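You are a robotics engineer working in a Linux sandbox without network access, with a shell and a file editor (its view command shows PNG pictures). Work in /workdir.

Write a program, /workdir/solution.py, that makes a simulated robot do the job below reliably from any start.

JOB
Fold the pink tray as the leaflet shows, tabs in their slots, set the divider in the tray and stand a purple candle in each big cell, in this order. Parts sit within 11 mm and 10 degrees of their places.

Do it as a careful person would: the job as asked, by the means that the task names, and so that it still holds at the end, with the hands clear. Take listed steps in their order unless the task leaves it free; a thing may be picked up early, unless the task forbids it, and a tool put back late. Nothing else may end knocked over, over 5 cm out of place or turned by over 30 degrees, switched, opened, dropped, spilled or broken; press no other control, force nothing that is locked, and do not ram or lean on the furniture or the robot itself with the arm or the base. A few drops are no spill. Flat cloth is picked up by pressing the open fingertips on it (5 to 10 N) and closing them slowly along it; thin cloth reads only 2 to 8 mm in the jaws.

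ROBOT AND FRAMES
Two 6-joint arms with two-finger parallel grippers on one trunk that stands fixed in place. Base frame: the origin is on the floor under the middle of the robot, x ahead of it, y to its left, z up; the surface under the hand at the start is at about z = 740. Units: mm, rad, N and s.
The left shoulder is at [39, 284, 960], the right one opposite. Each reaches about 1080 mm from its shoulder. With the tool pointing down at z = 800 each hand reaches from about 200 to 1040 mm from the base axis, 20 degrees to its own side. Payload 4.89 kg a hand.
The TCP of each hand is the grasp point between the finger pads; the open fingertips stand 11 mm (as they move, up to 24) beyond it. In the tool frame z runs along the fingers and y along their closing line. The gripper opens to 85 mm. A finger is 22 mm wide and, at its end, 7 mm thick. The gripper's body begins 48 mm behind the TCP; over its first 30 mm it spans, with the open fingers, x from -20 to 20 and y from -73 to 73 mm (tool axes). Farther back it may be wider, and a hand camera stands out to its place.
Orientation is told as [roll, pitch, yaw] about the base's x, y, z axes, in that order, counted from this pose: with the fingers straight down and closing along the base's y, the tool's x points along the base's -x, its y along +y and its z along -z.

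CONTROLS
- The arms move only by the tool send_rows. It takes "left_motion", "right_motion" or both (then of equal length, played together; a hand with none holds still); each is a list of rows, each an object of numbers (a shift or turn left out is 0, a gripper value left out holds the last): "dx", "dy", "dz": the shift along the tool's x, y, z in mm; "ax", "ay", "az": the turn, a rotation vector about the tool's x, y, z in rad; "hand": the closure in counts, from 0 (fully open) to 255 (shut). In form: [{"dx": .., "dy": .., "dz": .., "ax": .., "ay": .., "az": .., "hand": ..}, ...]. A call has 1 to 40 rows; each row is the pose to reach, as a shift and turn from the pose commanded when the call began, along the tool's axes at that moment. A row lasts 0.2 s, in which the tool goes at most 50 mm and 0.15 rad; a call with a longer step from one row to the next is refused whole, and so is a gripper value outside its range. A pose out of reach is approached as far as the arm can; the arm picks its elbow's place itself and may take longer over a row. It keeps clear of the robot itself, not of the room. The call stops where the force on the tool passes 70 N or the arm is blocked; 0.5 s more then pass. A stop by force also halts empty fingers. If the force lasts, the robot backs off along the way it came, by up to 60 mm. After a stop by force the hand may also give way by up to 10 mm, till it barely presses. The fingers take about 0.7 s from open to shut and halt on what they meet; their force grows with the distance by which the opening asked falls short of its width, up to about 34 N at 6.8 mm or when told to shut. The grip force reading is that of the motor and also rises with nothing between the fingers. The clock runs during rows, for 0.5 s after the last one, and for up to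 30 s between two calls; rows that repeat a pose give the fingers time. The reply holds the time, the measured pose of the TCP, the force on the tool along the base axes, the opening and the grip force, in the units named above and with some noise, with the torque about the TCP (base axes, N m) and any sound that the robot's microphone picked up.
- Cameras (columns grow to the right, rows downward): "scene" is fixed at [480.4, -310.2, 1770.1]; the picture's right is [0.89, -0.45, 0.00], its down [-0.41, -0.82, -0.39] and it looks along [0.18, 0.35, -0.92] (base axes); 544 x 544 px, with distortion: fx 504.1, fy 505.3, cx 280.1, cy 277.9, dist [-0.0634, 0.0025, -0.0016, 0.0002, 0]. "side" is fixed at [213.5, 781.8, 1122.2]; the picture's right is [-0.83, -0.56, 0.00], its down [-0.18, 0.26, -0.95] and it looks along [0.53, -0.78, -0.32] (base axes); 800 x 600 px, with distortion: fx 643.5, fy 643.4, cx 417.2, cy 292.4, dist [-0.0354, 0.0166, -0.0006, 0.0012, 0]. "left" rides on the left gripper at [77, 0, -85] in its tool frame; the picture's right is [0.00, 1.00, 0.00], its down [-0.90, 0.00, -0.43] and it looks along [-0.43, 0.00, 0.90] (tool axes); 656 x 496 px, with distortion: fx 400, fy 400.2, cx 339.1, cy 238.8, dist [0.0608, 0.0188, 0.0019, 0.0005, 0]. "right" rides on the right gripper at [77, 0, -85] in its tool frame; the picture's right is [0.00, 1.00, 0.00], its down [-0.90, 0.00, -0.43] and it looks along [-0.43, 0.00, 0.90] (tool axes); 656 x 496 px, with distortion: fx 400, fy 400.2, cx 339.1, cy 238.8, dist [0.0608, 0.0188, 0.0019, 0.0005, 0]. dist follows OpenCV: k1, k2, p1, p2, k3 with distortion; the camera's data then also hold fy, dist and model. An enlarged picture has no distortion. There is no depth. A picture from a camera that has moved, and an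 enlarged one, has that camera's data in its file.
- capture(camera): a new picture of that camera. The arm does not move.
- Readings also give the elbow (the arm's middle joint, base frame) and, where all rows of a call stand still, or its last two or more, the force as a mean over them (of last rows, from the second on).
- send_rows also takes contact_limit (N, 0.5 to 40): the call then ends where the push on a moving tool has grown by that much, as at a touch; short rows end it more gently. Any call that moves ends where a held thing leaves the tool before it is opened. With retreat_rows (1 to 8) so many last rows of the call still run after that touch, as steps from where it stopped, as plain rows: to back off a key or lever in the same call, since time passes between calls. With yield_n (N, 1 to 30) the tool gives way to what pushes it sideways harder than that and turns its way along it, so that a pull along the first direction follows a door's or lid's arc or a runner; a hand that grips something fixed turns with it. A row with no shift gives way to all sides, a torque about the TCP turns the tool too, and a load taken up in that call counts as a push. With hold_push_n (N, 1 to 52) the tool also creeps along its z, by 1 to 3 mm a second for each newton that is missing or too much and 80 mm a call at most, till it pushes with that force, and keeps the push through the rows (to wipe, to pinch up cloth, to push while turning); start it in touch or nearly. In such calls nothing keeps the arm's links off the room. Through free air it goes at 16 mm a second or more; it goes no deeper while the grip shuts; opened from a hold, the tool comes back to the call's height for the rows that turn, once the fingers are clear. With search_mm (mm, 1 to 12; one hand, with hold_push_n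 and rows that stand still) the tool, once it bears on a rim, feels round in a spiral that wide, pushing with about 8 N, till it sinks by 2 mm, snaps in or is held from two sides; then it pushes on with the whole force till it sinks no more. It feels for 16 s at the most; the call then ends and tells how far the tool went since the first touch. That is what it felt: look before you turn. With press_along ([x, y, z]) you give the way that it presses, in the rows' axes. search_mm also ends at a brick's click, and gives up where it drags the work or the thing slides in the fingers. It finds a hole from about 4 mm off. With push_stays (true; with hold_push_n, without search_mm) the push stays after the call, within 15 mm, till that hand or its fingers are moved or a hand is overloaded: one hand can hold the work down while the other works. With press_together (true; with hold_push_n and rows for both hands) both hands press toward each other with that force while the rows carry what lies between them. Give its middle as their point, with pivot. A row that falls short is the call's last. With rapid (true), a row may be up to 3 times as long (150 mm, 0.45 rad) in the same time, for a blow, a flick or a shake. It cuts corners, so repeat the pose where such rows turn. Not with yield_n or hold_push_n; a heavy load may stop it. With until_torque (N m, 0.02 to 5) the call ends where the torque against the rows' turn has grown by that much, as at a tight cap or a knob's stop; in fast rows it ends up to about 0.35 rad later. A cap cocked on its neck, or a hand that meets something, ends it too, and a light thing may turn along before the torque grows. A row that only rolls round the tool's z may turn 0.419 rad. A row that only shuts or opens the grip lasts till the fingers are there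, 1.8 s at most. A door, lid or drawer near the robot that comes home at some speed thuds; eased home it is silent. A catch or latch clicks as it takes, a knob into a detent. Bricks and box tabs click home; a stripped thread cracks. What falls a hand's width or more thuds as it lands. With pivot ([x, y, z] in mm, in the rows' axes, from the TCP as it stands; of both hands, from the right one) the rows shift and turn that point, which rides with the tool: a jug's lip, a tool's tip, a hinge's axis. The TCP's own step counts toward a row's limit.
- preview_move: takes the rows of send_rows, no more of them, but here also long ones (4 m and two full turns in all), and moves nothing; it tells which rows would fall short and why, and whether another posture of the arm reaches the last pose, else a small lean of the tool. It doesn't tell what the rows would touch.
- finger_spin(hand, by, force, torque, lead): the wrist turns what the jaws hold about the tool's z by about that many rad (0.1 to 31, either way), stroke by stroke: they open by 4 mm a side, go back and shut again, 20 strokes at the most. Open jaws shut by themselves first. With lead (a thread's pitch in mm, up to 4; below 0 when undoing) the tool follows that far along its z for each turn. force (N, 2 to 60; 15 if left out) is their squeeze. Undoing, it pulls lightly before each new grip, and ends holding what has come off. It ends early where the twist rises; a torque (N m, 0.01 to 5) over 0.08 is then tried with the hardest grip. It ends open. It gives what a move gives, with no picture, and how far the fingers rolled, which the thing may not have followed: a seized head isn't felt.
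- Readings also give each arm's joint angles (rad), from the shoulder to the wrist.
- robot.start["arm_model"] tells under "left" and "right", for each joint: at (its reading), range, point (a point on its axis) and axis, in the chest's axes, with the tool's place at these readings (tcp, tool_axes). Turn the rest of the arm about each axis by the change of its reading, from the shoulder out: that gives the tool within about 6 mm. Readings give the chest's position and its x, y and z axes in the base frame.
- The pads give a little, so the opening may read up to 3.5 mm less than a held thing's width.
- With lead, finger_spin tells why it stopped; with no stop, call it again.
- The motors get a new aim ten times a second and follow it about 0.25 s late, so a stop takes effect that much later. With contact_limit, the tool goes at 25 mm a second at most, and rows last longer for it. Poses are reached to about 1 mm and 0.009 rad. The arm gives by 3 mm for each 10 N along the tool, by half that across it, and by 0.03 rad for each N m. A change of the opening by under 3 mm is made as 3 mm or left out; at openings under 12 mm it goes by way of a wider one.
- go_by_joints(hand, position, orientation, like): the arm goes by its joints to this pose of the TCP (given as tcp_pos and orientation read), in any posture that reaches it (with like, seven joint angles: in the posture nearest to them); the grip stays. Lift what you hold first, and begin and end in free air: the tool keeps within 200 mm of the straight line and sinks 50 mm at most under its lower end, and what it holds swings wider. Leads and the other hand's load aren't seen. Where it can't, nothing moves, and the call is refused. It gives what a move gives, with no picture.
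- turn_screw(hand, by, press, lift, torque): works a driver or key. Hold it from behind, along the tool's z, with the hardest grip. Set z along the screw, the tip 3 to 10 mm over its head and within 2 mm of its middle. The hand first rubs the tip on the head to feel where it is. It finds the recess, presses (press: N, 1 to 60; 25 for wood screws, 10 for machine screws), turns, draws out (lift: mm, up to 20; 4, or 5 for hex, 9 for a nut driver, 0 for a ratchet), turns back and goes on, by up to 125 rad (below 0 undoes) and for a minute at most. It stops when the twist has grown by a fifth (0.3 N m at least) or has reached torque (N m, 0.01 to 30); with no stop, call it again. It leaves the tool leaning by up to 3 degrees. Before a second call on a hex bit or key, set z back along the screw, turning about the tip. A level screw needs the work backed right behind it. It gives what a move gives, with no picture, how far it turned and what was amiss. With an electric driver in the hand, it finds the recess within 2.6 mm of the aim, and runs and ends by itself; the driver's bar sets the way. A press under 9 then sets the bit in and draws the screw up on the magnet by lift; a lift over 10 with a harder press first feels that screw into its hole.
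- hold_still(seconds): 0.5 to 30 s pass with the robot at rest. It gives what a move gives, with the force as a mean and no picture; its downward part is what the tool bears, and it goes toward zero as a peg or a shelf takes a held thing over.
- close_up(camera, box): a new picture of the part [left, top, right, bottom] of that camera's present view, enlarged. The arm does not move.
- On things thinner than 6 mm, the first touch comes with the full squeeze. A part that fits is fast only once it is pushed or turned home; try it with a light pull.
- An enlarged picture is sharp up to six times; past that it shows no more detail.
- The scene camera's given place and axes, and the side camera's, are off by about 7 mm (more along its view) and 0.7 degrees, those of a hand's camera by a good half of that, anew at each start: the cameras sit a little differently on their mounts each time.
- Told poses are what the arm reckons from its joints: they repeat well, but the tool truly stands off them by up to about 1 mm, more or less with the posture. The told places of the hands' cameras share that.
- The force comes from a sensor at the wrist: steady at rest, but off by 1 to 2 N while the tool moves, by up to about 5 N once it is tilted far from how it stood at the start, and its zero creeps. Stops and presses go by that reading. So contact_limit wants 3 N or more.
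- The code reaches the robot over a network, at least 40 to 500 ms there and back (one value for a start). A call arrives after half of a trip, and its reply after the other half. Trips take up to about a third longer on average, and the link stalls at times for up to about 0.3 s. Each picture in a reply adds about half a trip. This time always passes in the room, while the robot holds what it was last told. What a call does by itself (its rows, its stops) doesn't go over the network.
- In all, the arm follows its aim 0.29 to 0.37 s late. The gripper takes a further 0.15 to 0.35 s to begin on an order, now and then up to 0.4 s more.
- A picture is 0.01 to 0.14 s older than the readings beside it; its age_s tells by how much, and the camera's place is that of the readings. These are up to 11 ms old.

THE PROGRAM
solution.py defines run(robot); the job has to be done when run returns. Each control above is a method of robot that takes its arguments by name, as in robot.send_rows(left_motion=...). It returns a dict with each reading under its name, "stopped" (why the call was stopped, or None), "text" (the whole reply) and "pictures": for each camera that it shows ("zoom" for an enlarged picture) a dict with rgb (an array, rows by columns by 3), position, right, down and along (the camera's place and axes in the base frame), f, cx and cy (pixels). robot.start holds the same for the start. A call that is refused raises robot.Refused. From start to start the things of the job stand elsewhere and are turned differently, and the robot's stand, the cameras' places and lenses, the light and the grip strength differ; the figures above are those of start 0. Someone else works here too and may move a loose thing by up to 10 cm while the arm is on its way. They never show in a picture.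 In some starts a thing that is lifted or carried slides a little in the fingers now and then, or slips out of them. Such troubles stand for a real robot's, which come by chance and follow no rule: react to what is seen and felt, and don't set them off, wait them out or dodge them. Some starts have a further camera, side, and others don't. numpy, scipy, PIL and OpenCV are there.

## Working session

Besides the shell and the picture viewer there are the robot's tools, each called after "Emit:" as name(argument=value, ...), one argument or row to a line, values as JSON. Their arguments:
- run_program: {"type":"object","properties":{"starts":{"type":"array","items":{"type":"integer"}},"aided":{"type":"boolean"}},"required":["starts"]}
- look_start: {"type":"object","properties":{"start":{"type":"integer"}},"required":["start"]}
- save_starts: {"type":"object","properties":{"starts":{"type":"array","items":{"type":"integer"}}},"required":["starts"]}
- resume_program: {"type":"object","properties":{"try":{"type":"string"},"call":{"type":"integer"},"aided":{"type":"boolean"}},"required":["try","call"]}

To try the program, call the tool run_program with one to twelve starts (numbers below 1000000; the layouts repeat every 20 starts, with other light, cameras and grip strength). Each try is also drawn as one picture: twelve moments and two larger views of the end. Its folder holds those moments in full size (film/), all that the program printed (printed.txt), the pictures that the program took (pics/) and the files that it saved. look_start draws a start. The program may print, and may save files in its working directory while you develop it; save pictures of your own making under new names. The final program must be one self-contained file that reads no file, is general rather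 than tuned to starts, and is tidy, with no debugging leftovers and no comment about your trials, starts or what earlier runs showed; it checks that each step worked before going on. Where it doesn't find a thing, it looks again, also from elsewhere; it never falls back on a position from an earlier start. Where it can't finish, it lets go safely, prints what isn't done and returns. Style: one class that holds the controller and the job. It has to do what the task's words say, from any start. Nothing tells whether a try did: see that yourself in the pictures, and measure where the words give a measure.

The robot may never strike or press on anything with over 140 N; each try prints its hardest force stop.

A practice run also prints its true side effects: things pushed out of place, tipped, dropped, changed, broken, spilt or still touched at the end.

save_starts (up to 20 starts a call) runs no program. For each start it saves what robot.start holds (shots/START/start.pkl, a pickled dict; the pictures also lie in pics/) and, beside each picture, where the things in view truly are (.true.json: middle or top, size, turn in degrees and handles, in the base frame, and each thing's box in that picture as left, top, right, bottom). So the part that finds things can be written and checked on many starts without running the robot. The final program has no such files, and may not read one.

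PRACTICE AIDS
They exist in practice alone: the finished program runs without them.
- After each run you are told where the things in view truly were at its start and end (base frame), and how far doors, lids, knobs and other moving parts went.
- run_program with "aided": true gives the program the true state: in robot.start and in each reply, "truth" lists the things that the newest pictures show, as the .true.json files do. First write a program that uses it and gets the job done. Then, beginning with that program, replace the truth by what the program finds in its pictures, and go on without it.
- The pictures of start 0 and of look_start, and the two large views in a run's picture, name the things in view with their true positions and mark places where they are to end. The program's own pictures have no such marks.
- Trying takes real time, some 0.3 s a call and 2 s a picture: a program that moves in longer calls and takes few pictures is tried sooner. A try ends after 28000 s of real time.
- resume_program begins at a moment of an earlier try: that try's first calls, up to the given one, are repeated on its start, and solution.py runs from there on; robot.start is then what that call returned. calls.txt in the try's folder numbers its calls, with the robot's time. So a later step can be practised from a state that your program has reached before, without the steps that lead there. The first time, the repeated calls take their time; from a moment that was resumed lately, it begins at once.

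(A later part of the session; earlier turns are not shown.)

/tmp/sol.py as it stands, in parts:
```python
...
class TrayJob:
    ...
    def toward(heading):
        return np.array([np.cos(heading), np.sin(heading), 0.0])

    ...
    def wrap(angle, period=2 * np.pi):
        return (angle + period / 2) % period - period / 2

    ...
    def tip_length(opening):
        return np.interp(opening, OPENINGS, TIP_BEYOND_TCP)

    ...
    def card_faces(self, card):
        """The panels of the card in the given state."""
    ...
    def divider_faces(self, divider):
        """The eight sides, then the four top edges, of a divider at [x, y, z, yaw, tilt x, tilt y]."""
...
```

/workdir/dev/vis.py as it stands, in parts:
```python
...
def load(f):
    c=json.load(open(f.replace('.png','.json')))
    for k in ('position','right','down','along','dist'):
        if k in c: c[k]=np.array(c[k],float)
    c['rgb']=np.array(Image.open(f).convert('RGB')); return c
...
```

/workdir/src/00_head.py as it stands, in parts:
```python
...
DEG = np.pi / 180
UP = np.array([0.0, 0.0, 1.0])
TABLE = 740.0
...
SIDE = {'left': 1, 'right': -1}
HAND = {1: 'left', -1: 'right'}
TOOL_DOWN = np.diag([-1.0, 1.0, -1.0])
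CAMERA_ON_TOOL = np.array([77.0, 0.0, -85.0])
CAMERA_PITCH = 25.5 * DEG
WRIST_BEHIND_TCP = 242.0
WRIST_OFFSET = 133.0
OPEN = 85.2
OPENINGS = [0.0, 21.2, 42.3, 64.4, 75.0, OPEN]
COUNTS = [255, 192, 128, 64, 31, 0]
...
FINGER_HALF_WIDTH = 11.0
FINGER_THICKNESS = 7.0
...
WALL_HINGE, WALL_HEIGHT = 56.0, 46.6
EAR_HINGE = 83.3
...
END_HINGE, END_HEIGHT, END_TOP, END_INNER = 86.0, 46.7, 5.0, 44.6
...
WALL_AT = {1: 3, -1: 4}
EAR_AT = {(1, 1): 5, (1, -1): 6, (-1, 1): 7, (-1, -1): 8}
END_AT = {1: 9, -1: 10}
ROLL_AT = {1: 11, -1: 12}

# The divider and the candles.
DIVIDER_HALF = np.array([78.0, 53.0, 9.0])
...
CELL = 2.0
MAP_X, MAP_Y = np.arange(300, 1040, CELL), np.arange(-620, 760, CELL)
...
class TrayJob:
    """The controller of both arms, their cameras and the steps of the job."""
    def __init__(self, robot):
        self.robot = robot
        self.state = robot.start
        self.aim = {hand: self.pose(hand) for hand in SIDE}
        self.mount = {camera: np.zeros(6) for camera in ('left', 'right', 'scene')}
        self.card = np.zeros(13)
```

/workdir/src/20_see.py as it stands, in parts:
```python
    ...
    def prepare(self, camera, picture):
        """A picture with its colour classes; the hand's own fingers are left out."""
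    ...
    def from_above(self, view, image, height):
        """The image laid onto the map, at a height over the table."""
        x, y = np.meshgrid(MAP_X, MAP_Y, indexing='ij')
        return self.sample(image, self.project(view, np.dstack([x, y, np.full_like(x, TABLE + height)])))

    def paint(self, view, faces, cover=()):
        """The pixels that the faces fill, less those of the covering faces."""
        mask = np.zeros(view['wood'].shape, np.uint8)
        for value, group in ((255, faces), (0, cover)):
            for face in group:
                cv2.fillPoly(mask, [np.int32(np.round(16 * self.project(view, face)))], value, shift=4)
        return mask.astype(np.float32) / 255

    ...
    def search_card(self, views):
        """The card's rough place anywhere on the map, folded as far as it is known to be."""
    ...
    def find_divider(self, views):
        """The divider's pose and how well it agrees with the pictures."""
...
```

```bash
cd /workdir/src && python - <<'E'
p='00_head.py'; s=open(p).read()
s=s.replace("""        self.card = np.zeros(13)
""","""        self.base = {hand: np.add(self.state['chest position'], self.state['arm_model'][hand]['point'][0]) for hand in SIDE}
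        self.clicks = 0
        self.card = np.zeros(13)
        self.divider = None
        self.room = None
        self.table_edge = None
""")
s=s.replace("""# The divider and the candles.""","""# Places (u, v) beside the flat card that fingers and cameras need while they fold it.
ELBOW_ROOM = [(u, v) for u, v in ((0, 150), (25, 140), (140, 110), (205, 25)) for u in (u, -u) for v in (v, -v)] + [(235, 0)]

# The divider and the candles.""")
open(p,'w').write(s)
E
cat > 15_move.py <<'E'
    # ------------------------------------------------------------------ motion
    # A waypoint is (TCP position, tool axes, opening or None, mm per row on the way there).

    def pose(self, hand):
        axes = Rotation.from_euler('xyz', self.state[hand + '_orientation']).as_matrix() @ TOOL_DOWN
        return np.array(self.state[hand + '_tcp_pos'], float), axes

    def opening(self, hand):
        return self.state[hand + '_grip_width']

    def force(self, hand):
        return np.array(self.state[hand + '_contact_force'], float)

    def attitude(self, heading, lean=0.0):
        """Tool axes with the camera on the side `heading` and the wrist leaning toward that side."""
        return self.turn(lean * np.cross(UP, self.toward(heading))) @ self.turn((heading + np.pi) * UP) @ TOOL_DOWN

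    def bearing(self, hand, position):
        arm = position - self.base[hand]
        return np.arctan2(arm[1], arm[0])

    def lean_and_heading(self, hand, position, axes):
        """A pose's lean as a rotation vector, and its heading counted from the wrist's dead zone."""
        lean = np.cross(UP, -axes[:, 2])
        lean *= np.arccos(min(1.0, -axes[2, 2])) / max(np.linalg.norm(lean), 1e-9)
        camera_side = self.turn(-lean) @ axes[:, 0]
        wrist = position - WRIST_BEHIND_TCP * axes[:, 2]
        radius = max(np.linalg.norm((wrist - self.base[hand])[:2]), WRIST_OFFSET)
        dead = self.bearing(hand, wrist) + SIDE[hand] * np.arcsin(WRIST_OFFSET / radius)
        return lean, dead + (np.arctan2(camera_side[1], camera_side[0]) - dead) % (2 * np.pi)

    def interpolate(self, hand, waypoints, stride=1):
        """One (position, axes, opening) for each row on the way through the waypoints."""
        position, axes = self.aim[hand]
        poses = []
        for target, target_axes, opening, pace in waypoints:
            lean, heading = self.lean_and_heading(hand, position, axes)
            target_lean, target_heading = self.lean_and_heading(hand, target, target_axes)
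            roll = target_heading - heading
            if abs(self.wrap(roll)) < 10 * DEG:
                roll = self.wrap(roll)
            count = int(max(np.linalg.norm(target - position) / pace,
                            (abs(roll) + np.linalg.norm(target_lean - lean)) / 0.14) / stride) + 1
            for t in np.arange(1, count + 1) / count:
                poses.append((position + t * (target - position),
                              self.turn(lean + t * (target_lean - lean)) @ self.attitude(heading + t * roll), opening))
            position, axes = target, target_axes
        return poses

    def rows(self, hand, poses):
        origin, frame = self.aim[hand]
        rows = []
        for position, axes, opening in poses:
            values = np.r_[(position - origin) @ frame, Rotation.from_matrix(frame.T @ axes).as_rotvec()]
            rows.append(dict(zip(('dx', 'dy', 'dz', 'ax', 'ay', 'az'), map(float, values))))
            if opening is not None:
                rows[-1]['hand'] = float(np.interp(opening, OPENINGS, COUNTS))
        return rows

    def move(self, paths, **options):
        """Takes each hand through its waypoints. Returns why the robot ended early, or None."""
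        poses = {hand: self.interpolate(hand, waypoints) for hand, waypoints in paths.items()}
        length = max(map(len, poses.values()))
        for first in range(0, length, 40):
            part = {hand: [path[min(k, len(path) - 1)] for k in range(first, min(first + 40, length))]
                    for hand, path in poses.items()}
            self.state = self.robot.send_rows(**{hand + '_motion': self.rows(hand, part[hand]) for hand in part}, **options)
            self.clicks += self.state['text'].count('click')
            if self.state['stopped'] or 'out of reach' in self.state['text']:
                self.aim = {hand: self.pose(hand) for hand in SIDE}
                return self.state['stopped'] or 'a pose was out of reach'
            self.aim.update({hand: part[hand][-1][:2] for hand in part})
        return None

    def go(self, hand, *waypoints, rest=0):
        """Like move, for one hand, where ending early is a fault. Rests for some rows at the end."""
        self.go_both({hand: list(waypoints) + [waypoints[-1]] * rest})

    def go_both(self, paths):
        reason = self.move(paths)
        if reason:
            raise RuntimeError(reason)

    def can_reach(self, hand, *waypoints):
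        poses = self.interpolate(hand, [(position, axes, None, 40) for position, axes, _, _ in waypoints], stride=5)
        return 'fall short' not in self.robot.preview_move(**{hand + '_motion': self.rows(hand, poses)})['text']

    def rise(self, hand, height, opening=None, pace=25):
        """Takes the hand straight up till its fingertips are that high over the table."""
        for _ in range(3):
            position, axes = self.aim[hand]
            missing = TABLE + height - position[2] - 24 * axes[2, 2]
            if missing < 1 or not self.move({hand: [(position + missing * UP, axes, opening, pace)]}):
                return

    def viewpoint(self, target, heading, distance, slant=CAMERA_PITCH, opening=OPEN):
        """The waypoint from which the hand's camera looks at the target, that far from straight down."""
        axes = self.attitude(heading, slant - CAMERA_PITCH)
        eye = target + distance * (np.sin(slant) * self.toward(heading) + np.cos(slant) * UP)
        return eye - axes @ CAMERA_ON_TOOL, axes, opening, 45

    def look(self, hand, waypoint):
        self.go(hand, waypoint, rest=1)
        return self.capture(hand)

    def park(self, hand, busy_y):
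        """Takes the hand out of the way of the other one, which will work at busy_y."""
        side = SIDE[hand]
        self.rise(hand, 120)
        y = side * max(side * busy_y + 380, 300)
        self.go(hand, (np.array([430, y, TABLE + 280]), self.attitude(np.pi), OPEN, 45))

    def on_card(self, u, v, z=0.0):
        return np.r_[self.card[:2], TABLE] + self.turn(self.card[2] * UP) @ [u, v, z]

    def tip_at(self, u, v, z, heading, opening=0.0, lean=0.0, pace=40):
        """The waypoint that has the point between the fingertips at (u, v, z) of the tray."""
        axes = self.attitude(self.card[2] + heading, lean)
        return self.on_card(u, v, z) - self.tip_length(opening) * axes[:, 2], axes, opening, pace

E
cat > 30_prepare.py <<'E'
    # ------------------------------------------------------------------ getting ready

    def survey(self):
        """Looks the table over: finds the card and the divider, and maps the free room."""
        views = []
        for near, apart in ((470, 0), (630, 0), (550, 160)):
            self.go_both({hand: [(np.array([near, 50 + side * (210 + apart), TABLE + 370]), self.attitude(np.pi), OPEN, 45)] * 2
                          for hand, side in SIDE.items()})
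            views += [self.capture(hand) for hand in SIDE]
            if len(views) > 2 and self.find_card([view for view in views if view['camera'] == 'left']) > 0.4:
                break
        else:
            if self.find_card([view for view in views if view['camera'] == 'right']) < 0.4:
                raise RuntimeError('the card was not found')
        self.divider = self.find_divider([view for view in views if view['camera'] == 'right'])[0]

        free = np.uint8(np.any([self.from_above(view, view['wood'], 0) > 0.5 for view in views], axis=0))
        free = cv2.medianBlur(free, 5)
        self.table_edge = MAP_X[ndimage.percentile_filter(np.where(free.any(axis=0), free.argmax(axis=0), len(MAP_X) - 1), 20, 200)]
        free[MAP_X[:, None] < self.table_edge + 12] = 1
        free |= cv2.dilate(self.footprint(self.card_faces(self.card)), np.ones((11, 11)))
        free &= 1 - self.footprint(self.divider_faces(self.divider)[8:])
        self.room = CELL * (ndimage.distance_transform_edt(free) - ndimage.distance_transform_edt(1 - free))

    @staticmethod
    def footprint(faces):
        image = np.zeros((len(MAP_X), len(MAP_Y)), np.uint8)
        for face in faces:
            cv2.fillPoly(image, [np.int32((face[:, 1::-1] - [MAP_Y[0], MAP_X[0]]) / CELL)], 1)
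        return image

    def room_at(self, points):
        """How far the points are from the nearest thing on the table."""
        i = np.clip((points[..., 0] - MAP_X[0]) / CELL, 0, len(MAP_X) - 1).astype(int)
        j = np.clip((points[..., 1] - MAP_Y[0]) / CELL, 0, len(MAP_Y) - 1).astype(int)
        return self.room[i, j]

    def inside_edge(self, points):
        return points[..., 0] - np.interp(points[..., 1], MAP_Y, self.table_edge)

    def room_around(self, poses, outline):
        """The least room round an outline, for each of the poses [x, y, yaw]."""
        c, s = np.cos(poses[..., 2:]), np.sin(poses[..., 2:])
        u, v = np.transpose(outline)
        return self.room_at(np.stack([poses[..., :1] + c * u - s * v, poses[..., 1:2] + s * u + c * v], axis=-1)).min(axis=-1)

    @staticmethod
    def card_outline():
        corners = np.array([(0, 103), (111, 100), (135, 85), (135, 56), (183, 51), (183, 0)], float)
        quarter = np.concatenate([np.linspace(a, b, 4, endpoint=False) for a, b in zip(corners, corners[1:])] + [corners[-1:]])
        return np.concatenate([quarter * signs for signs in itertools.product((1, -1), repeat=2)])

    def folding_fault(self, poses):
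        """By how much the poses lack room for folding; 0 or less where they have it."""
        room = self.room_around(poses, np.r_[self.card_outline(), ELBOW_ROOM])
        return np.maximum(8 - room, 105 - self.inside_edge(poses))

    def work_place(self):
        """The pose for folding: lengthwise ahead, with room round it, as near the middle as may be."""
        poses = np.stack(np.meshgrid(np.arange(530, 700, 5.0), np.arange(0, 420, 5.0), 0.0), axis=-1).reshape(-1, 3)
        cost = 20 * np.maximum(self.folding_fault(poses) + 10, 0) + np.abs(poses[:, 1] - 60) + 0.6 * np.abs(poses[:, 0] - 590)
        return poses[np.argmin(cost)]

    def plan_slide(self, goal):
        """Poses along which the card slides to the goal without touching anything."""
        yaw = self.wrap(self.card[2], np.pi)
        starts = [np.r_[self.card[:2], angle] for angle in (yaw, yaw - np.copysign(np.pi, yaw)) if abs(angle) < 125 * DEG]
        best, t = (np.inf, None), np.linspace(0, 1, 9)[1:, None]
        for start in starts:
            grid = np.meshgrid(np.arange(520, 740, 15.0), np.arange(0, 520, 20.0), np.linspace(0, start[2], 5))
            via = np.r_[[(start + goal) / 2], np.stack(grid, axis=-1).reshape(-1, 3)][:, None]
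            paths = np.concatenate([start + t * (via - start), via + t * (goal - via)], axis=1)
            length = sum(np.linalg.norm(leg * [1, 1, 110], axis=-1)[:, 0] for leg in (via - start, goal - via))
            lack = np.maximum(np.maximum(12 - self.room_around(paths, self.card_outline()), 70 - self.inside_edge(paths)), 0)
            cost = length + 3 * lack.sum(axis=1)
            if cost.min() < best[0]:
                best = (cost.min(), np.r_[[start], paths[np.argmin(cost)]])
        return best[1]

    def slide_card(self, path):
        """Presses on the card with both open fingertips and slides it along the first part of the path."""
        travelled = np.r_[0, np.cumsum(np.linalg.norm(np.diff(path, axis=0) * [1, 1, 110], axis=1))]
        u, heading = (110, np.pi) if not self.card[3:].any() else (0, np.pi / 2)
        self.card[:3] = path[0]
        self.go('left', self.tip_at(u, 0, 110, heading, 70), self.tip_at(u, 0, 70, heading, 70))
        if self.move({'left': [self.tip_at(u, 0, 8, heading, 70, pace=10)]}, contact_limit=8):
            return self.rise('left', 110)
        waypoints = [self.tip_at(u, 0, -3, heading, 70, pace=3)] * 2
        for distance in np.linspace(0, min(travelled[-1], 170), 9)[1:]:
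            self.card[:3] = [np.interp(distance, travelled, column) for column in path.T]
            waypoints.append(self.tip_at(u, 0, -3, heading, 70, pace=9))
        self.move({'left': waypoints + waypoints[-1:]})
        self.rise('left', 110)

    def lay_out_card(self):
        """Slides the card to the work place, looking anew before each stroke."""
        goal = self.work_place()
        self.park('right', min(goal[1], self.card[1]) - 100)
        for _ in range(10):
            view = self.look('left', self.viewpoint(self.on_card(0, 0) + [40, 0, 0], np.pi, 430))
            if self.track_card([view]) < 0.4:
                raise RuntimeError('the card was lost from sight')
            if not self.card[3:].any():
                self.card[2] = self.wrap(self.card[2], np.pi)
            if np.linalg.norm(self.card[:2] - goal[:2]) < 10 and abs(self.card[2]) < 3 * DEG:
                return
            self.slide_card(self.plan_slide(goal))

    def watch_post(self, side):
        """Where the hand on that side looks at the tray from, between the folds."""
        return self.viewpoint(self.on_card(0, -side * 25), self.card[2] + side * np.pi / 2, 380, 45 * DEG)

    def calibrate(self, hand):
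        """Finds how the hand's camera sits on its mount, from pictures of the flat card from all round."""
        side = SIDE[hand]
        self.park(HAND[-side], self.card[1] - side * 80)
        for _ in range(3):
            centre = self.on_card(0, 0)
            behind = self.bearing(hand, centre) + np.pi
            posts = [self.viewpoint(centre - 25 * self.toward(behind + turn), behind + turn, distance)
                     for turn, distance in ((-side * 85 * DEG, 300), (0, 250), (side * 85 * DEG, 300))]
            views = [self.look(hand, post) for post in posts + [self.watch_post(side)] if self.can_reach(hand, post)]
            spread = np.r_[20, 20, 0.1, np.zeros(10), [4] * 3, [0.5 * DEG] * 3]
            values, share = self.fit(views, lambda values: self.card_faces(values[:13]), 'not wood',
                                     np.r_[self.card, np.zeros(6)], spread, (20, 10, 5, 3, 3), calibrate=True)
            if share > 0.75:
                self.card = values[:13]
                return
            self.mount[hand] = np.zeros(6)
            self.track_card(views[-1:])
        raise RuntimeError(f'the {hand} camera could not be calibrated')

E
cat >> 20_see.py <<'E'
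    def fit_card(self, views, reaches=(14, 7, 3, 3)):
        """Refines the card's pose and the angles of its bent folds. Returns how well it fits."""
        spread = np.r_[15, 15, 0.1, np.where(self.card[3:] == 0, 0, 4 * DEG)]
        self.card, share = self.fit(views, self.card_faces, 'not wood', self.card, spread, reaches)
        return share

    def find_card(self, views):
        self.card[:3] = self.search_card(views)
        return self.fit_card(views)

    def track_card(self, views):
        """Follows the card from where it was last, and searches for it if it isn't there."""
        before = self.card.copy()
        share = self.fit_card(views)
        if share < 0.7:
            nearby, self.card = self.card, before
            other = self.find_card(views)
            if other > share:
                return other
            self.card = nearby
        return share

    def read_folds(self, views, joints, choices):
        """Sets the joints to those of the choices that explain the pictures best; the first wins a tie."""
        scores = []
        for angles in choices:
            self.card[joints] = np.array(angles) * DEG
            scores.append(sum(np.sum(self.paint(view, self.card_faces(self.card)) * (1.0 * view['pink'] - view['wood']))
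                              for view in views))
        scores[0] += 150
        self.card[joints] = np.array(choices[np.argmax(scores)]) * DEG

E
cat > 40_fold.py <<'E'
    # ------------------------------------------------------------------ folding

    def inspect(self, joint_groups=()):
        """Brings both hands to their posts and reads the card's state from both sides."""
        for hand in SIDE:
            self.rise(hand, 120)
        self.go_both({hand: [self.watch_post(side)] * 2 for hand, side in SIDE.items()})
        views = [self.capture(hand) for hand in SIDE]
        for _ in range(2):
            for joints, choices in joint_groups:
                self.read_folds(views, joints, choices)
            share = self.track_card(views)
        return share

    def hold(self, side, u=0.0, v=0.0, heading=None):
        """Pins the tray's floor down with one hand; the other then sees exactly where it lies."""
        hand, lean = HAND[side], 25 * DEG
        heading = side * np.pi / 2 if heading is None else heading

        def spot(z, pace):
            return self.tip_at(u, v, z + FINGER_HALF_WIDTH * np.sin(lean), heading, lean=lean, pace=pace)

        self.go(hand, spot(110, 40), spot(65, 40))
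        if self.move({hand: [spot(9, 10)]}, contact_limit=8):
            raise RuntimeError('something lies where the floor should be')
        free = self.force(hand)[2]
        self.go(hand, spot(-10, 4), rest=2)
        before = self.card.copy()
        share = self.track_card([self.capture(HAND[-side])])
        if self.force(hand)[2] - free < 12 or share < 0.4 or np.linalg.norm(self.card[:2] - before[:2]) > 15:
            raise RuntimeError('the tray is not held')

    def carry_edge(self, hand, place, edge, outward, angles):
        """Presses a fingertip against a panel's cut edge and carries it up by friction.

        edge(angle) is the edge's (distance from the tray's middle, height); place(distance, height,
        pace) the waypoint with the finger's face there.
        """
        distance, height = edge(angles[0])
        under = 1 + min(6.0, angles[0] / DEG / 4)
        self.go(hand, place(distance + 20, 100, 40), place(distance + 7, height + 10, 30),
                place(distance + 6, max(height - under, -1), 3), rest=1)
        free, bite = self.force(hand) @ outward, 2.0
        for _ in range(3):
            self.go(hand, place(distance - bite, max(height - under, -1), 2), rest=2)
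            missing = 6.5 - (self.force(hand) @ outward - free)
            if abs(missing) < 1.5 or angles[0] > 25 * DEG:
                break
            bite += np.clip(missing / 2.6, -1.5, 1.5)
        self.go(hand, *[place(edge(angle)[0] - bite + (angle > 50 * DEG), max(edge(angle)[1] - under, -1), 6)
                        for angle in angles[1:]])

    @staticmethod
    def arc(first, last):
        """Angles from first to last, in steps that start small."""
        steps = first + np.array([0, 2, 4, 6, 9, 12, 16, 20, 25, 30, 36, 42, 48, 54, 60, 66, 72, 78]) * DEG
        return np.r_[steps[steps < last - DEG], last]

    def raise_wall(self, side):
        """Lifts a long wall and bends it well past upright, so that it springs back to about upright."""
        hand, heading = HAND[side], side * np.pi / 2
        self.hold(-side, v=-side * 8)

        def place(v, z, pace, lean=0.0):
            return self.tip_at(0, side * (v + FINGER_HALF_WIDTH * np.cos(lean)), z - FINGER_HALF_WIDTH * np.sin(lean),
                               heading, lean=lean, pace=pace)

        def push(degrees):
            c, s = np.cos(degrees * DEG), np.sin(degrees * DEG)
            return place(WALL_HINGE + 32 * c + s, 1 + 32 * s - c, 6, np.interp(degrees, [90, 130], [0, 15 * DEG]))

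        start = max(self.card[WALL_AT[side]], 0)
        if start < 55 * DEG:
            self.carry_edge(hand, place, lambda a: (WALL_HINGE + WALL_HEIGHT * np.cos(a), WALL_HEIGHT * np.sin(a)),
                            self.toward(self.card[2] + heading), self.arc(start, 60 * DEG))
        else:
            self.go(hand, place(100, 100, 40), place(95, 33, 20))
        self.go(hand, place(70, 36, 6), *map(push, np.linspace(90, 143, 10)), rest=1)
        self.robot.hold_still(seconds=15)
        self.go(hand, *map(push, np.linspace(143, 90, 6)), place(80, 36, 10), place(90, 100, 30))

    def fold_ears(self, side):
        """Sweeps the wall's ears inward and pinches each against the wall, so that it stays square to it."""
        hand = HAND[side]
        self.hold(-side, v=-side * 8)
        for end in (1, -1):
            if self.card[EAR_AT[side, end]] > 60 * DEG:
                continue

            def place(u, v, z=15, opening=40, pace=6):
                return self.tip_at(end * u, side * (v + opening / 2), z, np.pi, opening, pace=pace)

            def sweep(degrees, z=15, pace=6):
                c, s = np.cos(degrees * DEG), np.sin(degrees * DEG)
                radius = np.interp(degrees, [0, 90, 91, 180], [24, 35, 27, 30])
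                return place(EAR_HINGE + radius * c + s + FINGER_HALF_WIDTH, 58 - radius * s + c + 8 * (degrees <= 90), z, pace=pace)

            pinch = [place(66, 57 - opening, opening=opening) for opening in (40, 32, 24, 17)]
            self.go(hand, place(115, 82, 100, pace=40), place(115, 82, pace=25), *map(sweep, range(0, 136, 15)), *pinch, rest=3)
            self.go(hand, *pinch[::-1], rest=2)
            self.go(hand, *[sweep(degrees, pace=20) for degrees in (135, 120, 105, 90, 70)], sweep(70, 100, 40))

    def close_end(self, end):
        """Rolls an end wall over the ears and presses and pinches it till its tabs click into their slots."""
        hand, other, heading = HAND[end], HAND[-end], end * np.pi / 2
        self.hold(-end, u=-end * 35, heading=heading + 135 * DEG)

        def place(u, z, pace, opening=0.0):
            return self.tip_at(end * (u + FINGER_THICKNESS + opening / 2), 0, z, heading, opening, pace=pace)

        def press(v, z, pace):
            lean = 40 * DEG
            return self.tip_at(end * 82, -end * (v - FINGER_HALF_WIDTH * np.cos(lean)), z + FINGER_HALF_WIDTH * np.sin(lean),
                               -heading, lean=lean, pace=pace)

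        def edge(angle):
            return (END_HINGE + END_HEIGHT + END_TOP * np.cos(angle / 2) + END_INNER * np.cos(angle),
                    END_TOP * np.sin(angle / 2) + END_INNER * np.sin(angle))

        if self.card[END_AT[end]] < 10 * DEG and self.card[ROLL_AT[end]] < 10 * DEG:
            self.carry_edge(hand, place, edge, end * self.toward(self.card[2]), self.arc(0, 78 * DEG))
            self.go(hand, place(160, 52, 40), place(190, 45, 40), place(190, 10, 40))
        else:
            self.go(hand, place(190, 120, 40), place(190, 10, 30))
        self.go(hand, *[place(u, z, 5, opening) for u, z, opening in ROLL_OVER], rest=2)

        self.rise(other, 110)
        self.go(other, press(110, 110, 40), press(40, 65, 25), press(40, 55, 5))
        self.clicks = 0
        for z in (42, 37, 32):
            stopped = (self.move({other: [press(40, z, 3)] * 3})
                       or self.move({hand: [place(74.5, 16, 5, 4)] * 6}))
            if stopped or self.clicks >= 2:
                break
            self.move({hand: [place(70, 16, 5, 12)] * 3})
        self.move({other: [press(40, 62, 6), press(120, 120, 30)]})
        self.move({hand: [place(46, 16, 40, 60)] * 4})
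        if self.clicks < 2:
            raise RuntimeError('the tabs did not click')

    def fold_tray(self):
        """Goes through the leaflet's steps. Each is checked in new pictures and repeated if need be."""
        walls, ears = [(a,) for a in (83, 70, 60, 50, 40, 30, 20, 10, 0)], [(a,) for a in (87, 45, 20, 0)]
        ends = [(90, 90)] + list(itertools.product((0, 20, 40, 60, 75), (0, 15, 30, 50, 70)))
        steps = [(self.raise_wall, side, [([WALL_AT[side]], walls)], 72) for side in (1, -1)]
        steps += [(self.fold_ears, side, [([EAR_AT[side, end]], ears) for end in (1, -1)], 60) for side in (-1, 1)]
        steps += [(self.close_end, end, [([END_AT[end], ROLL_AT[end]], ends)], 80) for end in (1, -1)]
        self.inspect()
        for action, which, joint_groups, enough in steps:
            for _ in range(5):
                if self.folding_fault(self.card[:3]) > 15 or abs(self.card[2]) > 20 * DEG:
                    self.lay_out_card()
                    self.inspect()
                done = self.attempt(action, which)
                self.inspect(joint_groups)
                if done and all(self.card[joints[0]] > enough * DEG for joints, _ in joint_groups):
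                    break
            else:
                raise RuntimeError(f'the step "{action.__name__.replace("_", " ")}" failed five times')

    def attempt(self, action, *arguments):
        try:
            action(*arguments)
            return True
        except (RuntimeError, self.robot.Refused) as trouble:
            print(f'{action.__name__.replace("_", " ")}: {trouble}')
            return False

E
cat > 90_run.py <<'E'
    # ------------------------------------------------------------------ the job

    def work(self):
        self.survey()
        self.lay_out_card()
        for hand in SIDE:
            self.calibrate(hand)
        self.fold_tray()


def run(robot):
    TrayJob(robot).work()
E
python - <<'E'
p='00_head.py'; s=open(p).read()
s=s.replace("""# Places (u, v) beside""","""# The way (u of the leading finger's face, z, opening) that rolls an end wall up, over and down.
ROLL_OVER = [(176, 10, 0), (165, 20, 0), (152, 28, 0), (135, 36, 0), (120, 45, 0), (100, 55, 0), (86, 62, 0),
             (70, 64, 0), (70, 64, 30), (70, 64, 60), (60, 56, 60), (54, 48, 60), (52, 35, 60), (53, 22, 55),
             (58, 20, 40), (64, 18, 25), (70, 16, 14), (72.3, 16, 8.5)]
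# Places (u, v) beside""")
open(p,'w').write(s)
E
cat > /workdir/dev/dbg.py <<'E'


# ---- development only
import time, pickle, os
np.set_printoptions(precision=1,suppress=True,linewidth=170)
class Dev(TrayJob):
    truth=[]; n=0; VERBOSE=False
    def log(s,*a): print('%4.0f'%s.state['time_s'],*a)
    def capture(s,camera):
        r=s.robot.capture(camera=camera); s.truth=r.get('truth',[])
        v=s.prepare(camera,r['pictures'][camera]); v['rgb']=r['pictures'][camera]['rgb']; s.n+=1; v['n']=s.n
        os.makedirs('dump',exist_ok=True)
        pickle.dump(dict(camera=camera,picture={k:x for k,x in r['pictures'][camera].items() if k!='rgb'},state={k:x for k,x in s.state.items() if k not in('pictures','truth')},truth=s.truth,card=s.card.copy(),mount={k:m.copy() for k,m in s.mount.items()}),open('dump/%03d.pkl'%s.n,'wb'))
        return v
    def tr(s):
        o=[]
        for t in s.truth:
            if 'now' in t and abs(t['now'])>.5: o.append('%s=%.0f'%(''.join(w[0] for w in t['name'].split()[2:]),t['now']))
            elif t['name']=='pink tray': o.append('@%.0f,%.0f,%.0f/%.0f'%(*t['centre'],t['yaw']))
        return ' '.join(sorted(o))
    def cs(s): return '%s %.1f %s'%(s.card[:2],s.card[2]/DEG,' '.join('%.0f'%a for a in s.card[3:]/DEG) if s.card[3:].any() else '')
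    def move(s,paths,**o):
        r=super().move(paths,**o)
        if r: s.log('STOP',list(paths),r[:110])
        if s.VERBOSE:
            for h in paths:
                p,R=s.pose(h); T=s.turn(s.card[2]*UP)
                s.log('  ',h[0],(p+R[:,2]*s.tip_length(s.opening(h))-s.on_card(0,0))@T,'err',(p-s.aim[h][0])@T,'F',s.force(h)@T,'w%.1f'%s.opening(h),'clk',s.clicks)
        return r
    def track_card(s,views):
        r=super().track_card(views); s.log('card',''.join(v['camera'][0] for v in views),s.cs(),'sh%.2f'%r,s.tr()); return r
    def survey(s):
        super().survey(); s.log('survey',s.cs(),'div',s.divider[:3],s.divider[3:]/DEG,'edge',s.table_edge[350],'goal',s.work_place(),'fault %.0f'%s.folding_fault(s.work_place()))
        im=np.uint8(np.clip(s.room*2+60,0,255)); im[s.room<=0]=0; im=np.dstack([im]*3)
        g=s.work_place()
        for pose,col in [(p,(0,160,255)) for p in s.plan_slide(g)[::4]]+[(s.card,(255,0,255)),(g,(0,255,0))]:
            for q in s.card_outline():
                w=pose[:2]+s.turn(pose[2]*UP)[:2,:2]@q; cv2.circle(im,(int((w[1]-MAP_Y[0])/CELL),int((w[0]-MAP_X[0])/CELL)),1,col,-1)
        cv2.imwrite('map.png',im[::-1,::-1])
    def fit(s,*a,**k):
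        r=super().fit(*a,**k)
        if k.get('calibrate'): s.log('calib',len(a[0]),r[0][:2],'%.2f'%(r[0][2]/DEG),r[0][13:16],r[0][16:]/DEG,'sh%.2f'%r[1],s.tr())
        return r
    def attempt(s,action,*a):
        s.log('>>',action.__name__,*a); return super().attempt(action,*a)
def run(robot):
    j=Dev(robot)
    j.VERBOSE=True
    j.work()
E
cat > /workdir/dev/mk.sh <<'E'
#!/bin/bash
cat /workdir/src/[0-9]*.py "$@" > /workdir/solution.py
python -m py_compile /workdir/solution.py
E
cd /workdir; dev/mk.sh dev/dbg.py; wc solution.py
```

```text
  853  5301 45346 solution.py
```

Emit:
run_program(
  starts=[17],
  aided=true,
)

```text
start 17: the program crashed; ended at 288 s after 119 calls; force stops 0; side effects: none; picture: runs/024_start17/film.png
truly, at the start (base frame, mm): pink tray middle [698.0, 60.0, 741.0], turned -23.0 degrees; card divider middle [614.0, -168.0, 762.0], turned 96.0 degrees; blossom candle middle [653.0, -342.0, 759.0], turned -6.0 degrees; blossom candle middle [756.0, -136.0, 773.0], turned 170.0 degrees; blossom candle middle [801.0, -261.0, 773.0], turned 42.0 degrees; pink tray left wall top middle [574.0, 114.0, 741.0], turned to -0.0 degrees (shut 90.0, open 0.0); pink tray left back ear middle [630.0, 174.0, 741.0], turned to 0.0 degrees (shut 90.0, open 0.0); pink tray left inner wall middle [551.0, 124.0, 741.0], turned to -0.0 degrees (shut 90.0, open 0.0); pink tray left outer wall middle [598.0, 103.0, 741.0], turned to 0.0 degrees (shut 90.0, open 0.0); pink tray left front ear middle [568.0, 31.0, 741.0], turned to -0.0 degrees (shut 90.0, open 0.0); pink tray back wall middle [730.0, 133.0, 741.0], turned to -0.0 degrees (shut 90.0, open 0.0); pink tray front wall middle [666.0, -13.0, 741.0], turned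 to -0.0 degrees (shut 90.0, open 0.0); candle board middle [715.0, -213.0, 746.0], turned -94.0 degrees; pink tray right back ear middle [828.0, 89.0, 741.0], turned to -0.0 degrees (shut 90.0, open 0.0); pink tray right outer wall middle [798.0, 16.0, 741.0], turned to 0.0 degrees (shut 90.0, open 0.0); pink tray right front ear middle [766.0, -54.0, 741.0], turned to -0.0 degrees (shut 90.0, open 0.0)
truly, at the end (base frame, mm): pink tray middle [608.0, 68.0, 741.0], turned 1.0 degrees; card divider middle [614.0, -168.0, 762.0], turned 96.0 degrees; blossom candle middle [653.0, -342.0, 759.0], turned -6.0 degrees; blossom candle middle [756.0, -136.0, 773.0], turned 170.0 degrees; blossom candle middle [801.0, -261.0, 773.0], turned 42.0 degrees; pink tray back wall middle [608.0, 148.0, 743.0], turned to 4.0 degrees (shut 90.0, open 0.0); pink tray front wall middle [609.0, -11.0, 741.0], turned to 0.1 degrees (shut 90.0, open 0.0); pink tray right back ear middle [715.0, 148.0, 743.0], turned to 0.1 degrees (shut 90.0, open 0.0); pink tray left back ear middle [500.0, 145.0, 743.0], turned to 0.0 degrees (shut 90.0, open 0.0); pink tray left front ear middle [502.0, -11.0, 741.0], turned to 0.0 degrees (shut 90.0, open 0.0); pink tray right front ear middle [717.0, -8.0, 741.0], turned to 0.1 degrees (shut 90.0, open 0.0); candle board middle [715.0, -213.0, 746.0], turned -94.0 degrees; pink tray left outer wall middle [499.0, 67.0, 741.0], turned to 0.0 degrees (shut 90.0, open 0.0); pink tray right outer wall middle [718.0, 70.0, 741.0], turned to 0.0 degrees (shut 90.0, open 0.0); pink tray left wall top middle [473.0, 67.0, 741.0], turned to -0.0 degrees (shut 90.0, open 0.0); pink tray right wall top middle [744.0, 70.0, 741.0], turned to 0.3 degrees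 (shut 90.0, open 0.0)
truly, parts that move: pink tray left wall top turns from 90 (shut) to 0 (open) degrees: -0 at the start, -0 to -0 on the way, -0 at the end; pink tray left back ear turns from 90 (shut) to 0 (open) degrees: 0 at the start, 0 to 0 on the way, 0 at the end; pink tray left inner wall turns from 90 (shut) to 0 (open) degrees: -0 at the start, -0 to -0 on the way, -0 at the end; pink tray left outer wall turns from 90 (shut) to 0 (open) degrees: 0 at the start, 0 to 0 on the way, 0 at the end; pink tray left front ear turns from 90 (shut) to 0 (open) degrees: -0 at the start, -0 to -0 on the way, 0 at the end; pink tray back wall turns from 90 (shut) to 0 (open) degrees: -0 at the start, -0 to 4 on the way, 4 at the end; pink tray front wall turns from 90 (shut) to 0 (open) degrees: -0 at the start, -0 to 0.1 on the way, 0.1 at the end; pink tray right back ear turns from 90 (shut) to 0 (open) degrees: -0 at the start, -0 to 0.2 on the way, 0.1 at the end
5 -0.1  1.5] w0.0 clk 0
 212    l [  0.6 114.   -0.3] err [0.5 2.4 0.7] F [-1.3  5.5  2.7] w0.0 clk 0
 216    l [ 0.9 89.4 39.6] err [0.8 0.2 0.2] F [-0.  -0.3 -0.1] w0.0 clk 0
 220    l [ 0.4 41.9 18.1] err [ 0.3  0.2 -0.1] F [-0.9 -0.2  1. ] w0.0 clk 0
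 238    l [  0.2 101.4 100. ] err [0.1 0.5 0. ] F [-0.2 -0.2 -0.1] w0.0 clk 0
 239    l [ -0.1 100.6 119.8] err [-0.2 -0.4 -0.2] F [ 0.1 -0.3 -0.3] w0.0 clk 0
 241    r [  1.1  -8.5 120.3] err [ 0.3 -0.   0.2] F [-2.  -0.4 -0.5] w0.0 clk 0
 243    l [  0.7 138.8 203.6] err [ 0.7 -0.3 -0.2] F [ 0.8 -0.7  0.4] w85.3 clk 0
 243    r [   0.4 -139.   204.1] err [0.4 0.  0.3] F [-1.3  0.3  0. ] w85.3 clk 0
 243 card lr [608.1  68.1] 0.8  sh0.74 @608,68,741/1
 243 card lr [608.1  68. ] 0.8  sh0.74 @608,68,741/1
 243 >> raise_wall 1
 246    r [ 0.2 -7.3 69.8] err [0.2 0.6 0.1] F [-2.1 -0.5  0.8] w0.0 clk 0
 248    r [ 1.  -7.2 13.6] err [ 0.9  0.7 -0.1] F [-1.7 -0.2  0.6] w0.0 clk 0
 251    r [ 1.  -7.4  6.1] err [ 0.9  0.4 11.4] F [-7.9 -2.6 23.4] w0.0 clk 0
 251 card l [607.6  68.6] 0.5  sh0.90 @608,69,741/1
 254    l [  0.4 119.7   0. ] err [ 0.3 -0.   1. ] F [-0.3  1.2  2.5] w0.0 clk 0
 256    l [  0.4 114.1   0.1] err [0.4 2.3 1.1] F [-2.3  7.2  3.8] w0.0 clk 0
 259    l [ 0.2 89.3 39.3] err [ 0.1 -0.1 -0.1] F [-0.7  0.1 -0.3] w0.0 clk 0
 263    l [ 0.4 41.7 17.9] err [ 0.3  0.1 -0.3] F [-0.4 -0.2  0.7] w0.0 clk 0
 282    l [  0.2 101.3  99.7] err [ 0.2  0.3 -0.3] F [-0.7 -0.3 -0.2] w0.0 clk 0
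 283    l [  0.6 100.8 120.2] err [ 0.6 -0.2  0.2] F [-0.4 -0.2 -0.3] w0.0 clk 0
 285    r [  0.8  -8.4 119.6] err [ 0.2  0.1 -0.5] F [-1.6 -0.6 -0.3] w0.0 clk 0
 287    l [  0.8 138.8 203.8] err [ 0.7 -0.3  0. ] F [ 0.2 -0.7  0. ] w85.3 clk 0
 287    r [   0.1 -139.1  204.2] err [ 0.1 -0.   0.4] F [-1.3  0.5 -0.5] w85.3 clk 0
 287 card lr [608.8  68. ] 0.8  sh0.62 @608,68,741/1 bw=4
 287 card lr [608.8  68. ] 0.8  sh0.62 @608,68,741/1 bw=4
Traceback (most recent call last):
  File "solution.py", line 853, in run
    j.work()
    ~~~~~~^^
  File "solution.py", line 800, in work
    self.fold_tray()
    ~~~~~~~~~~~~~~^^
  File "solution.py", line 783, in fold_tray
    raise RuntimeError(f'the step "{action.__name__.replace("_", " ")}" failed five times')
RuntimeError: the step "raise wall" failed five times
```

```bash
cd /workdir; grep -E "calib|survey|card l " runs/024_start17/printed.txt | head -12 | cut -c1-170; sed -n '/>> raise_wall/,+9p' runs/024_start17/printed.txt | grep -E " l \[" | cut -c1-100 | awk 'NR%4==2'; for r in 012 013 014 015; do echo $r; grep -E "^(hold|in|lift|over)" runs/${r}_start17/printed.txt | cut -c1-120 | head -8; done
```

```text
   4 survey [696.7  61.7] -23.4  div [ 617.1 -168.   759.8] [-83.    1.5   2.8] edge 486.0 goal [605.  70.   0.] fault -10
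  11 card l [697.3  59.4] -23.3  sh0.97 @698,60,741/-23
  26 card l [605.8  67.9] 0.5  sh0.80 @606,68,741/0
  44 calib 4 [605.   68.2] 0.22 [ 0.4  3.6 -1.1] [ 0.5 -0.1  0.2] sh0.81 @606,68,741/0
  64 calib 4 [606.4  68.3] 0.78 [ 0.  -0.8  2. ] [ 0.3  0.1 -0. ] sh0.79 @606,68,741/0
  75 card l [605.3  68.4] 0.3  sh0.91 @606,68,741/0
 120 card l [605.7  68.8] 0.4  sh0.90 @607,68,741/0
 164 card l [606.1  68.8] 0.4  sh0.90 @607,69,741/1
 207 card l [606.9  68.6] 0.5  sh0.87 @608,69,741/1
 251 card l [607.6  68.6] 0.5  sh0.90 @608,69,741/1
  78    l [ -0.2 120.    0. ] err [-0.2  0.5  1. ] F [-0.1  0.4  2.1] w0.0 clk 0
 107    l [  0.3 101.   99.6] err [ 0.3 -0.1 -0.4] F [-0.3  0.1 -0.2] w0.0 clk 0
 129    l [ 0.5 89.4 39.5] err [0.5 0.1 0.1] F [ 0.2 -0.1  0. ] w0.0 clk 0
 167    l [  0.4 119.3   0. ] err [ 0.4 -0.3  1. ] F [-0.8  0.9  2.8] w0.0 clk 0
 195    l [ -0.1 101.2 100. ] err [-0.1  0.3  0. ] F [-0.  -0.2 -0.2] w0.0 clk 0
 216    l [ 0.9 89.4 39.6] err [0.8 0.2 0.2] F [-0.  -0.3 -0.1] w0.0 clk 0
 254    l [  0.4 119.7   0. ] err [ 0.3 -0.   1. ] F [-0.3  1.2  2.5] w0.0 clk 0
 282    l [  0.2 101.3  99.7] err [ 0.2  0.3 -0.3] F [-0.7 -0.3 -0.2] w0.0 clk 0
012
hold [ 1.7 -8.   6.5] F [-3.8 -0.6 20.6] w50    tray [613.0, 87.0, 741.0] -1.0 tilt 0
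over [ 0.3 43.1 23.4] F [-1.1  4.1  5.2] w0    bw=138 lbe=-2 rbe=-2 tray [613.0, 87.0, 741.0] -1.0 tilt 0
hold [0.3 8.1 6.1] F [-1.7 -0.  21.6] w51    bw=83 lbe=-1 rbe=-1 tray [613.0, 87.0, 741.0] -1.0 tilt 0
over [  0.2 -42.   23.7] F [ 0.6 -2.7  3.9] w0    bw=83 lbe=-1 rbe=-1 tray [613.0, 87.0, 741.0] -1.0 tilt 0
hold [ 0.6 -7.8  6.2] F [-3.3 -0.4 20.9] w51    bw=82 lbe=-1 rbe=-1 tray [613.0, 87.0, 741.0] -1.0 tilt 0
013
014
015
hold [-0.2 -7.8  6. ] F [-7.5 -2.1 24.5] w0    tray [613.0, 87.0, 741.0] -1.0 tilt 0
in [  0.9 114.2  -0.1] F [-1.6  6.3  4.9] w0    tray [613.0, 87.0, 741.0] -1.0 tilt 0
lift [  0.8 110.2  19. ] F [-0.  10.6  1.4] w0    bw=24 tray [613.0, 87.0, 741.0] -1.0 tilt 0
over [ 0.5 42.5 19.2] F [-0.7  3.2  3.9] w0    bw=140 lbe=-5 rbe=-5 tray [613.0, 87.0, 741.0] -1.0 tilt 0
hold [1.4 8.3 5.8] F [-7.7 -0.  29.8] w0    bw=84 lbe=-1 rbe=-1 tray [613.0, 87.0, 741.0] -1.0 tilt 0
in [  -0.2 -114.3    0. ] F [ 0.8 -8.3  2.4] w0    bw=84 lbe=-1 rbe=-1 tray [614.0, 87.0, 741.0] -1.0 tilt 0
lift [  -0.4 -110.2   18.9] F [ 0.7 -7.8  0. ] w0    bw=84 fw=24 lbe=-1 rbe=-1 tray [614.0, 87.0, 741.0] -1.0 tilt 0
over [ -0.4 -42.6  20.3] F [-1.7 -2.4  3.7] w0    bw=84 fw=139 lbe=-1 lfe=-3 rbe=-1 rfe=-3 tray [614.0, 87.0, 741.0] -1.
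```

View /workdir/runs/024_start17/map.png

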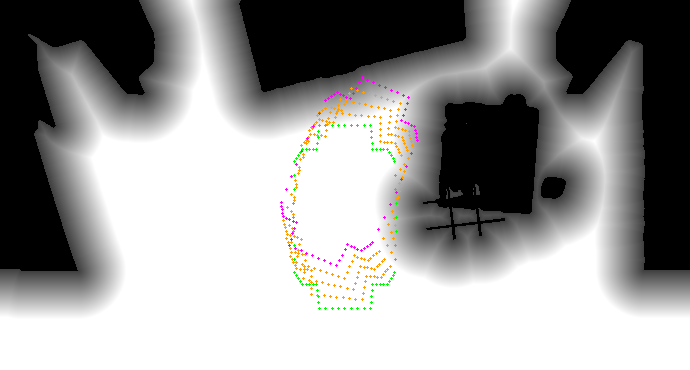

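```bash
cd /workdir; ls runs/024_start17 runs/024_start17/dump | head -30; sed -n 28,48p runs/024_start17/calls.txt | cut -c1-110
cat >> dev/dbg.py <<'E'
def restore(j,run,n):
    import glob
    d=pickle.load(open(glob.glob('/workdir/runs/%03d_*'%run)[0]+'/dump/%03d.pkl'%n,'rb')) if isinstance(run,int) else pickle.load(open('/workdir/runs/'+run+'/dump/%03d.pkl'%n,'rb'))
    j.card=d['card']; j.mount=d['mount']
    j.room=np.full((len(MAP_X),len(MAP_Y)),100.); j.table_edge=np.full(len(MAP_Y),400.)
E
python - <<'E'
import pickle,glob
for f in sorted(glob.glob('/workdir/runs/024_start17/dump/*.pkl'))[:19]:
    d=pickle.load(open(f,'rb')); print(f[-7:],d['camera'],d['state']['time_s'],end=' | ')
E
```

```text
runs/024_start17:
calls.txt
dump
film
film.png
map.png
pics
printed.txt
solution.py

runs/024_start17/dump:
001.pkl
002.pkl
003.pkl
004.pkl
005.pkl
006.pkl
007.pkl
008.pkl
009.pkl
010.pkl
011.pkl
012.pkl
013.pkl
014.pkl
015.pkl
016.pkl
017.pkl
018.pkl
019.pkl
28 43.6 s capture
29 47.4 s send_rows
30 47.5 s preview_move
31 51.6 s send_rows
32 51.7 s capture
33 51.9 s preview_move
34 55.0 s send_rows
35 55.0 s capture
36 55.2 s preview_move
37 58.3 s send_rows
38 58.4 s capture
39 58.5 s preview_move
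40 63.5 s send_rows
41 63.5 s capture
42 67.5 s send_rows
43 67.6 s capture
44 67.7 s capture
45 69.9 s send_rows
46 72.8 s send_rows
47 75.0 s send_rows
48 75.0 s capture
001.pkl left 2.4 | 002.pkl right 2.4 | 003.pkl left 4.4 | 004.pkl right 4.4 | 005.pkl left 11.3 | 006.pkl left 26.4 | 007.pkl left 31.5 | 008.pkl left 34.9 | 009.pkl left 38.2 | 010.pkl left 43.6 | 011.pkl right 51.6 | 012.pkl right 55.0 | 013.pkl right 58.3 | 014.pkl right 63.5 | 015.pkl left 67.5 | 016.pkl right 67.5 | 017.pkl left 75.0 | 018.pkl left 112.1 | 019.pkl right 112.1 | 
```

```bash
cd /workdir; cat > /tmp/x.py <<'E'
def run(robot):
    j=Dev(robot); restore(j,24,16)
    j.hold(-1,v=-8); side=1; hand='left'
    def place(v,z,pace): return j.tip_at(0,side*(v+11),z,np.pi/2,pace=pace)
    def rep(t):
        p,R=j.pose(hand); T=j.turn(j.card[2]*UP); tr=robot.capture(camera='scene')['truth'] if t[0]=='*' else None
        if tr: j.truth=tr
        print(t,(p+R[:,2]*24-j.on_card(0,11))@T,'F',j.force(hand)@T,j.force('right')@T,j.tr() if tr else '')
    j.go(hand,place(123,100,40),place(110,10,30))
    for bite in (3,4,5.5):
        j.go(hand,place(110,3,10),place(108,-1,3),rest=1); rep('land')
        j.go(hand,place(102.6-bite,-1,2),rest=2); rep('in %.1f'%bite)
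        for a in (1,2,3,5,8,12):
            j.go(hand,place(56+46.6*np.cos(a*DEG)-bite,46.6*np.sin(a*DEG)-1,2),rest=1); rep(('*' if a in(3,12) else ' ')+'a%d'%a)
        j.go(hand,place(56+46.6-bite,0,2),place(110,0,3))
E
dev/mk.sh dev/dbg.py /tmp/x.py
```

```text
(no output)
```

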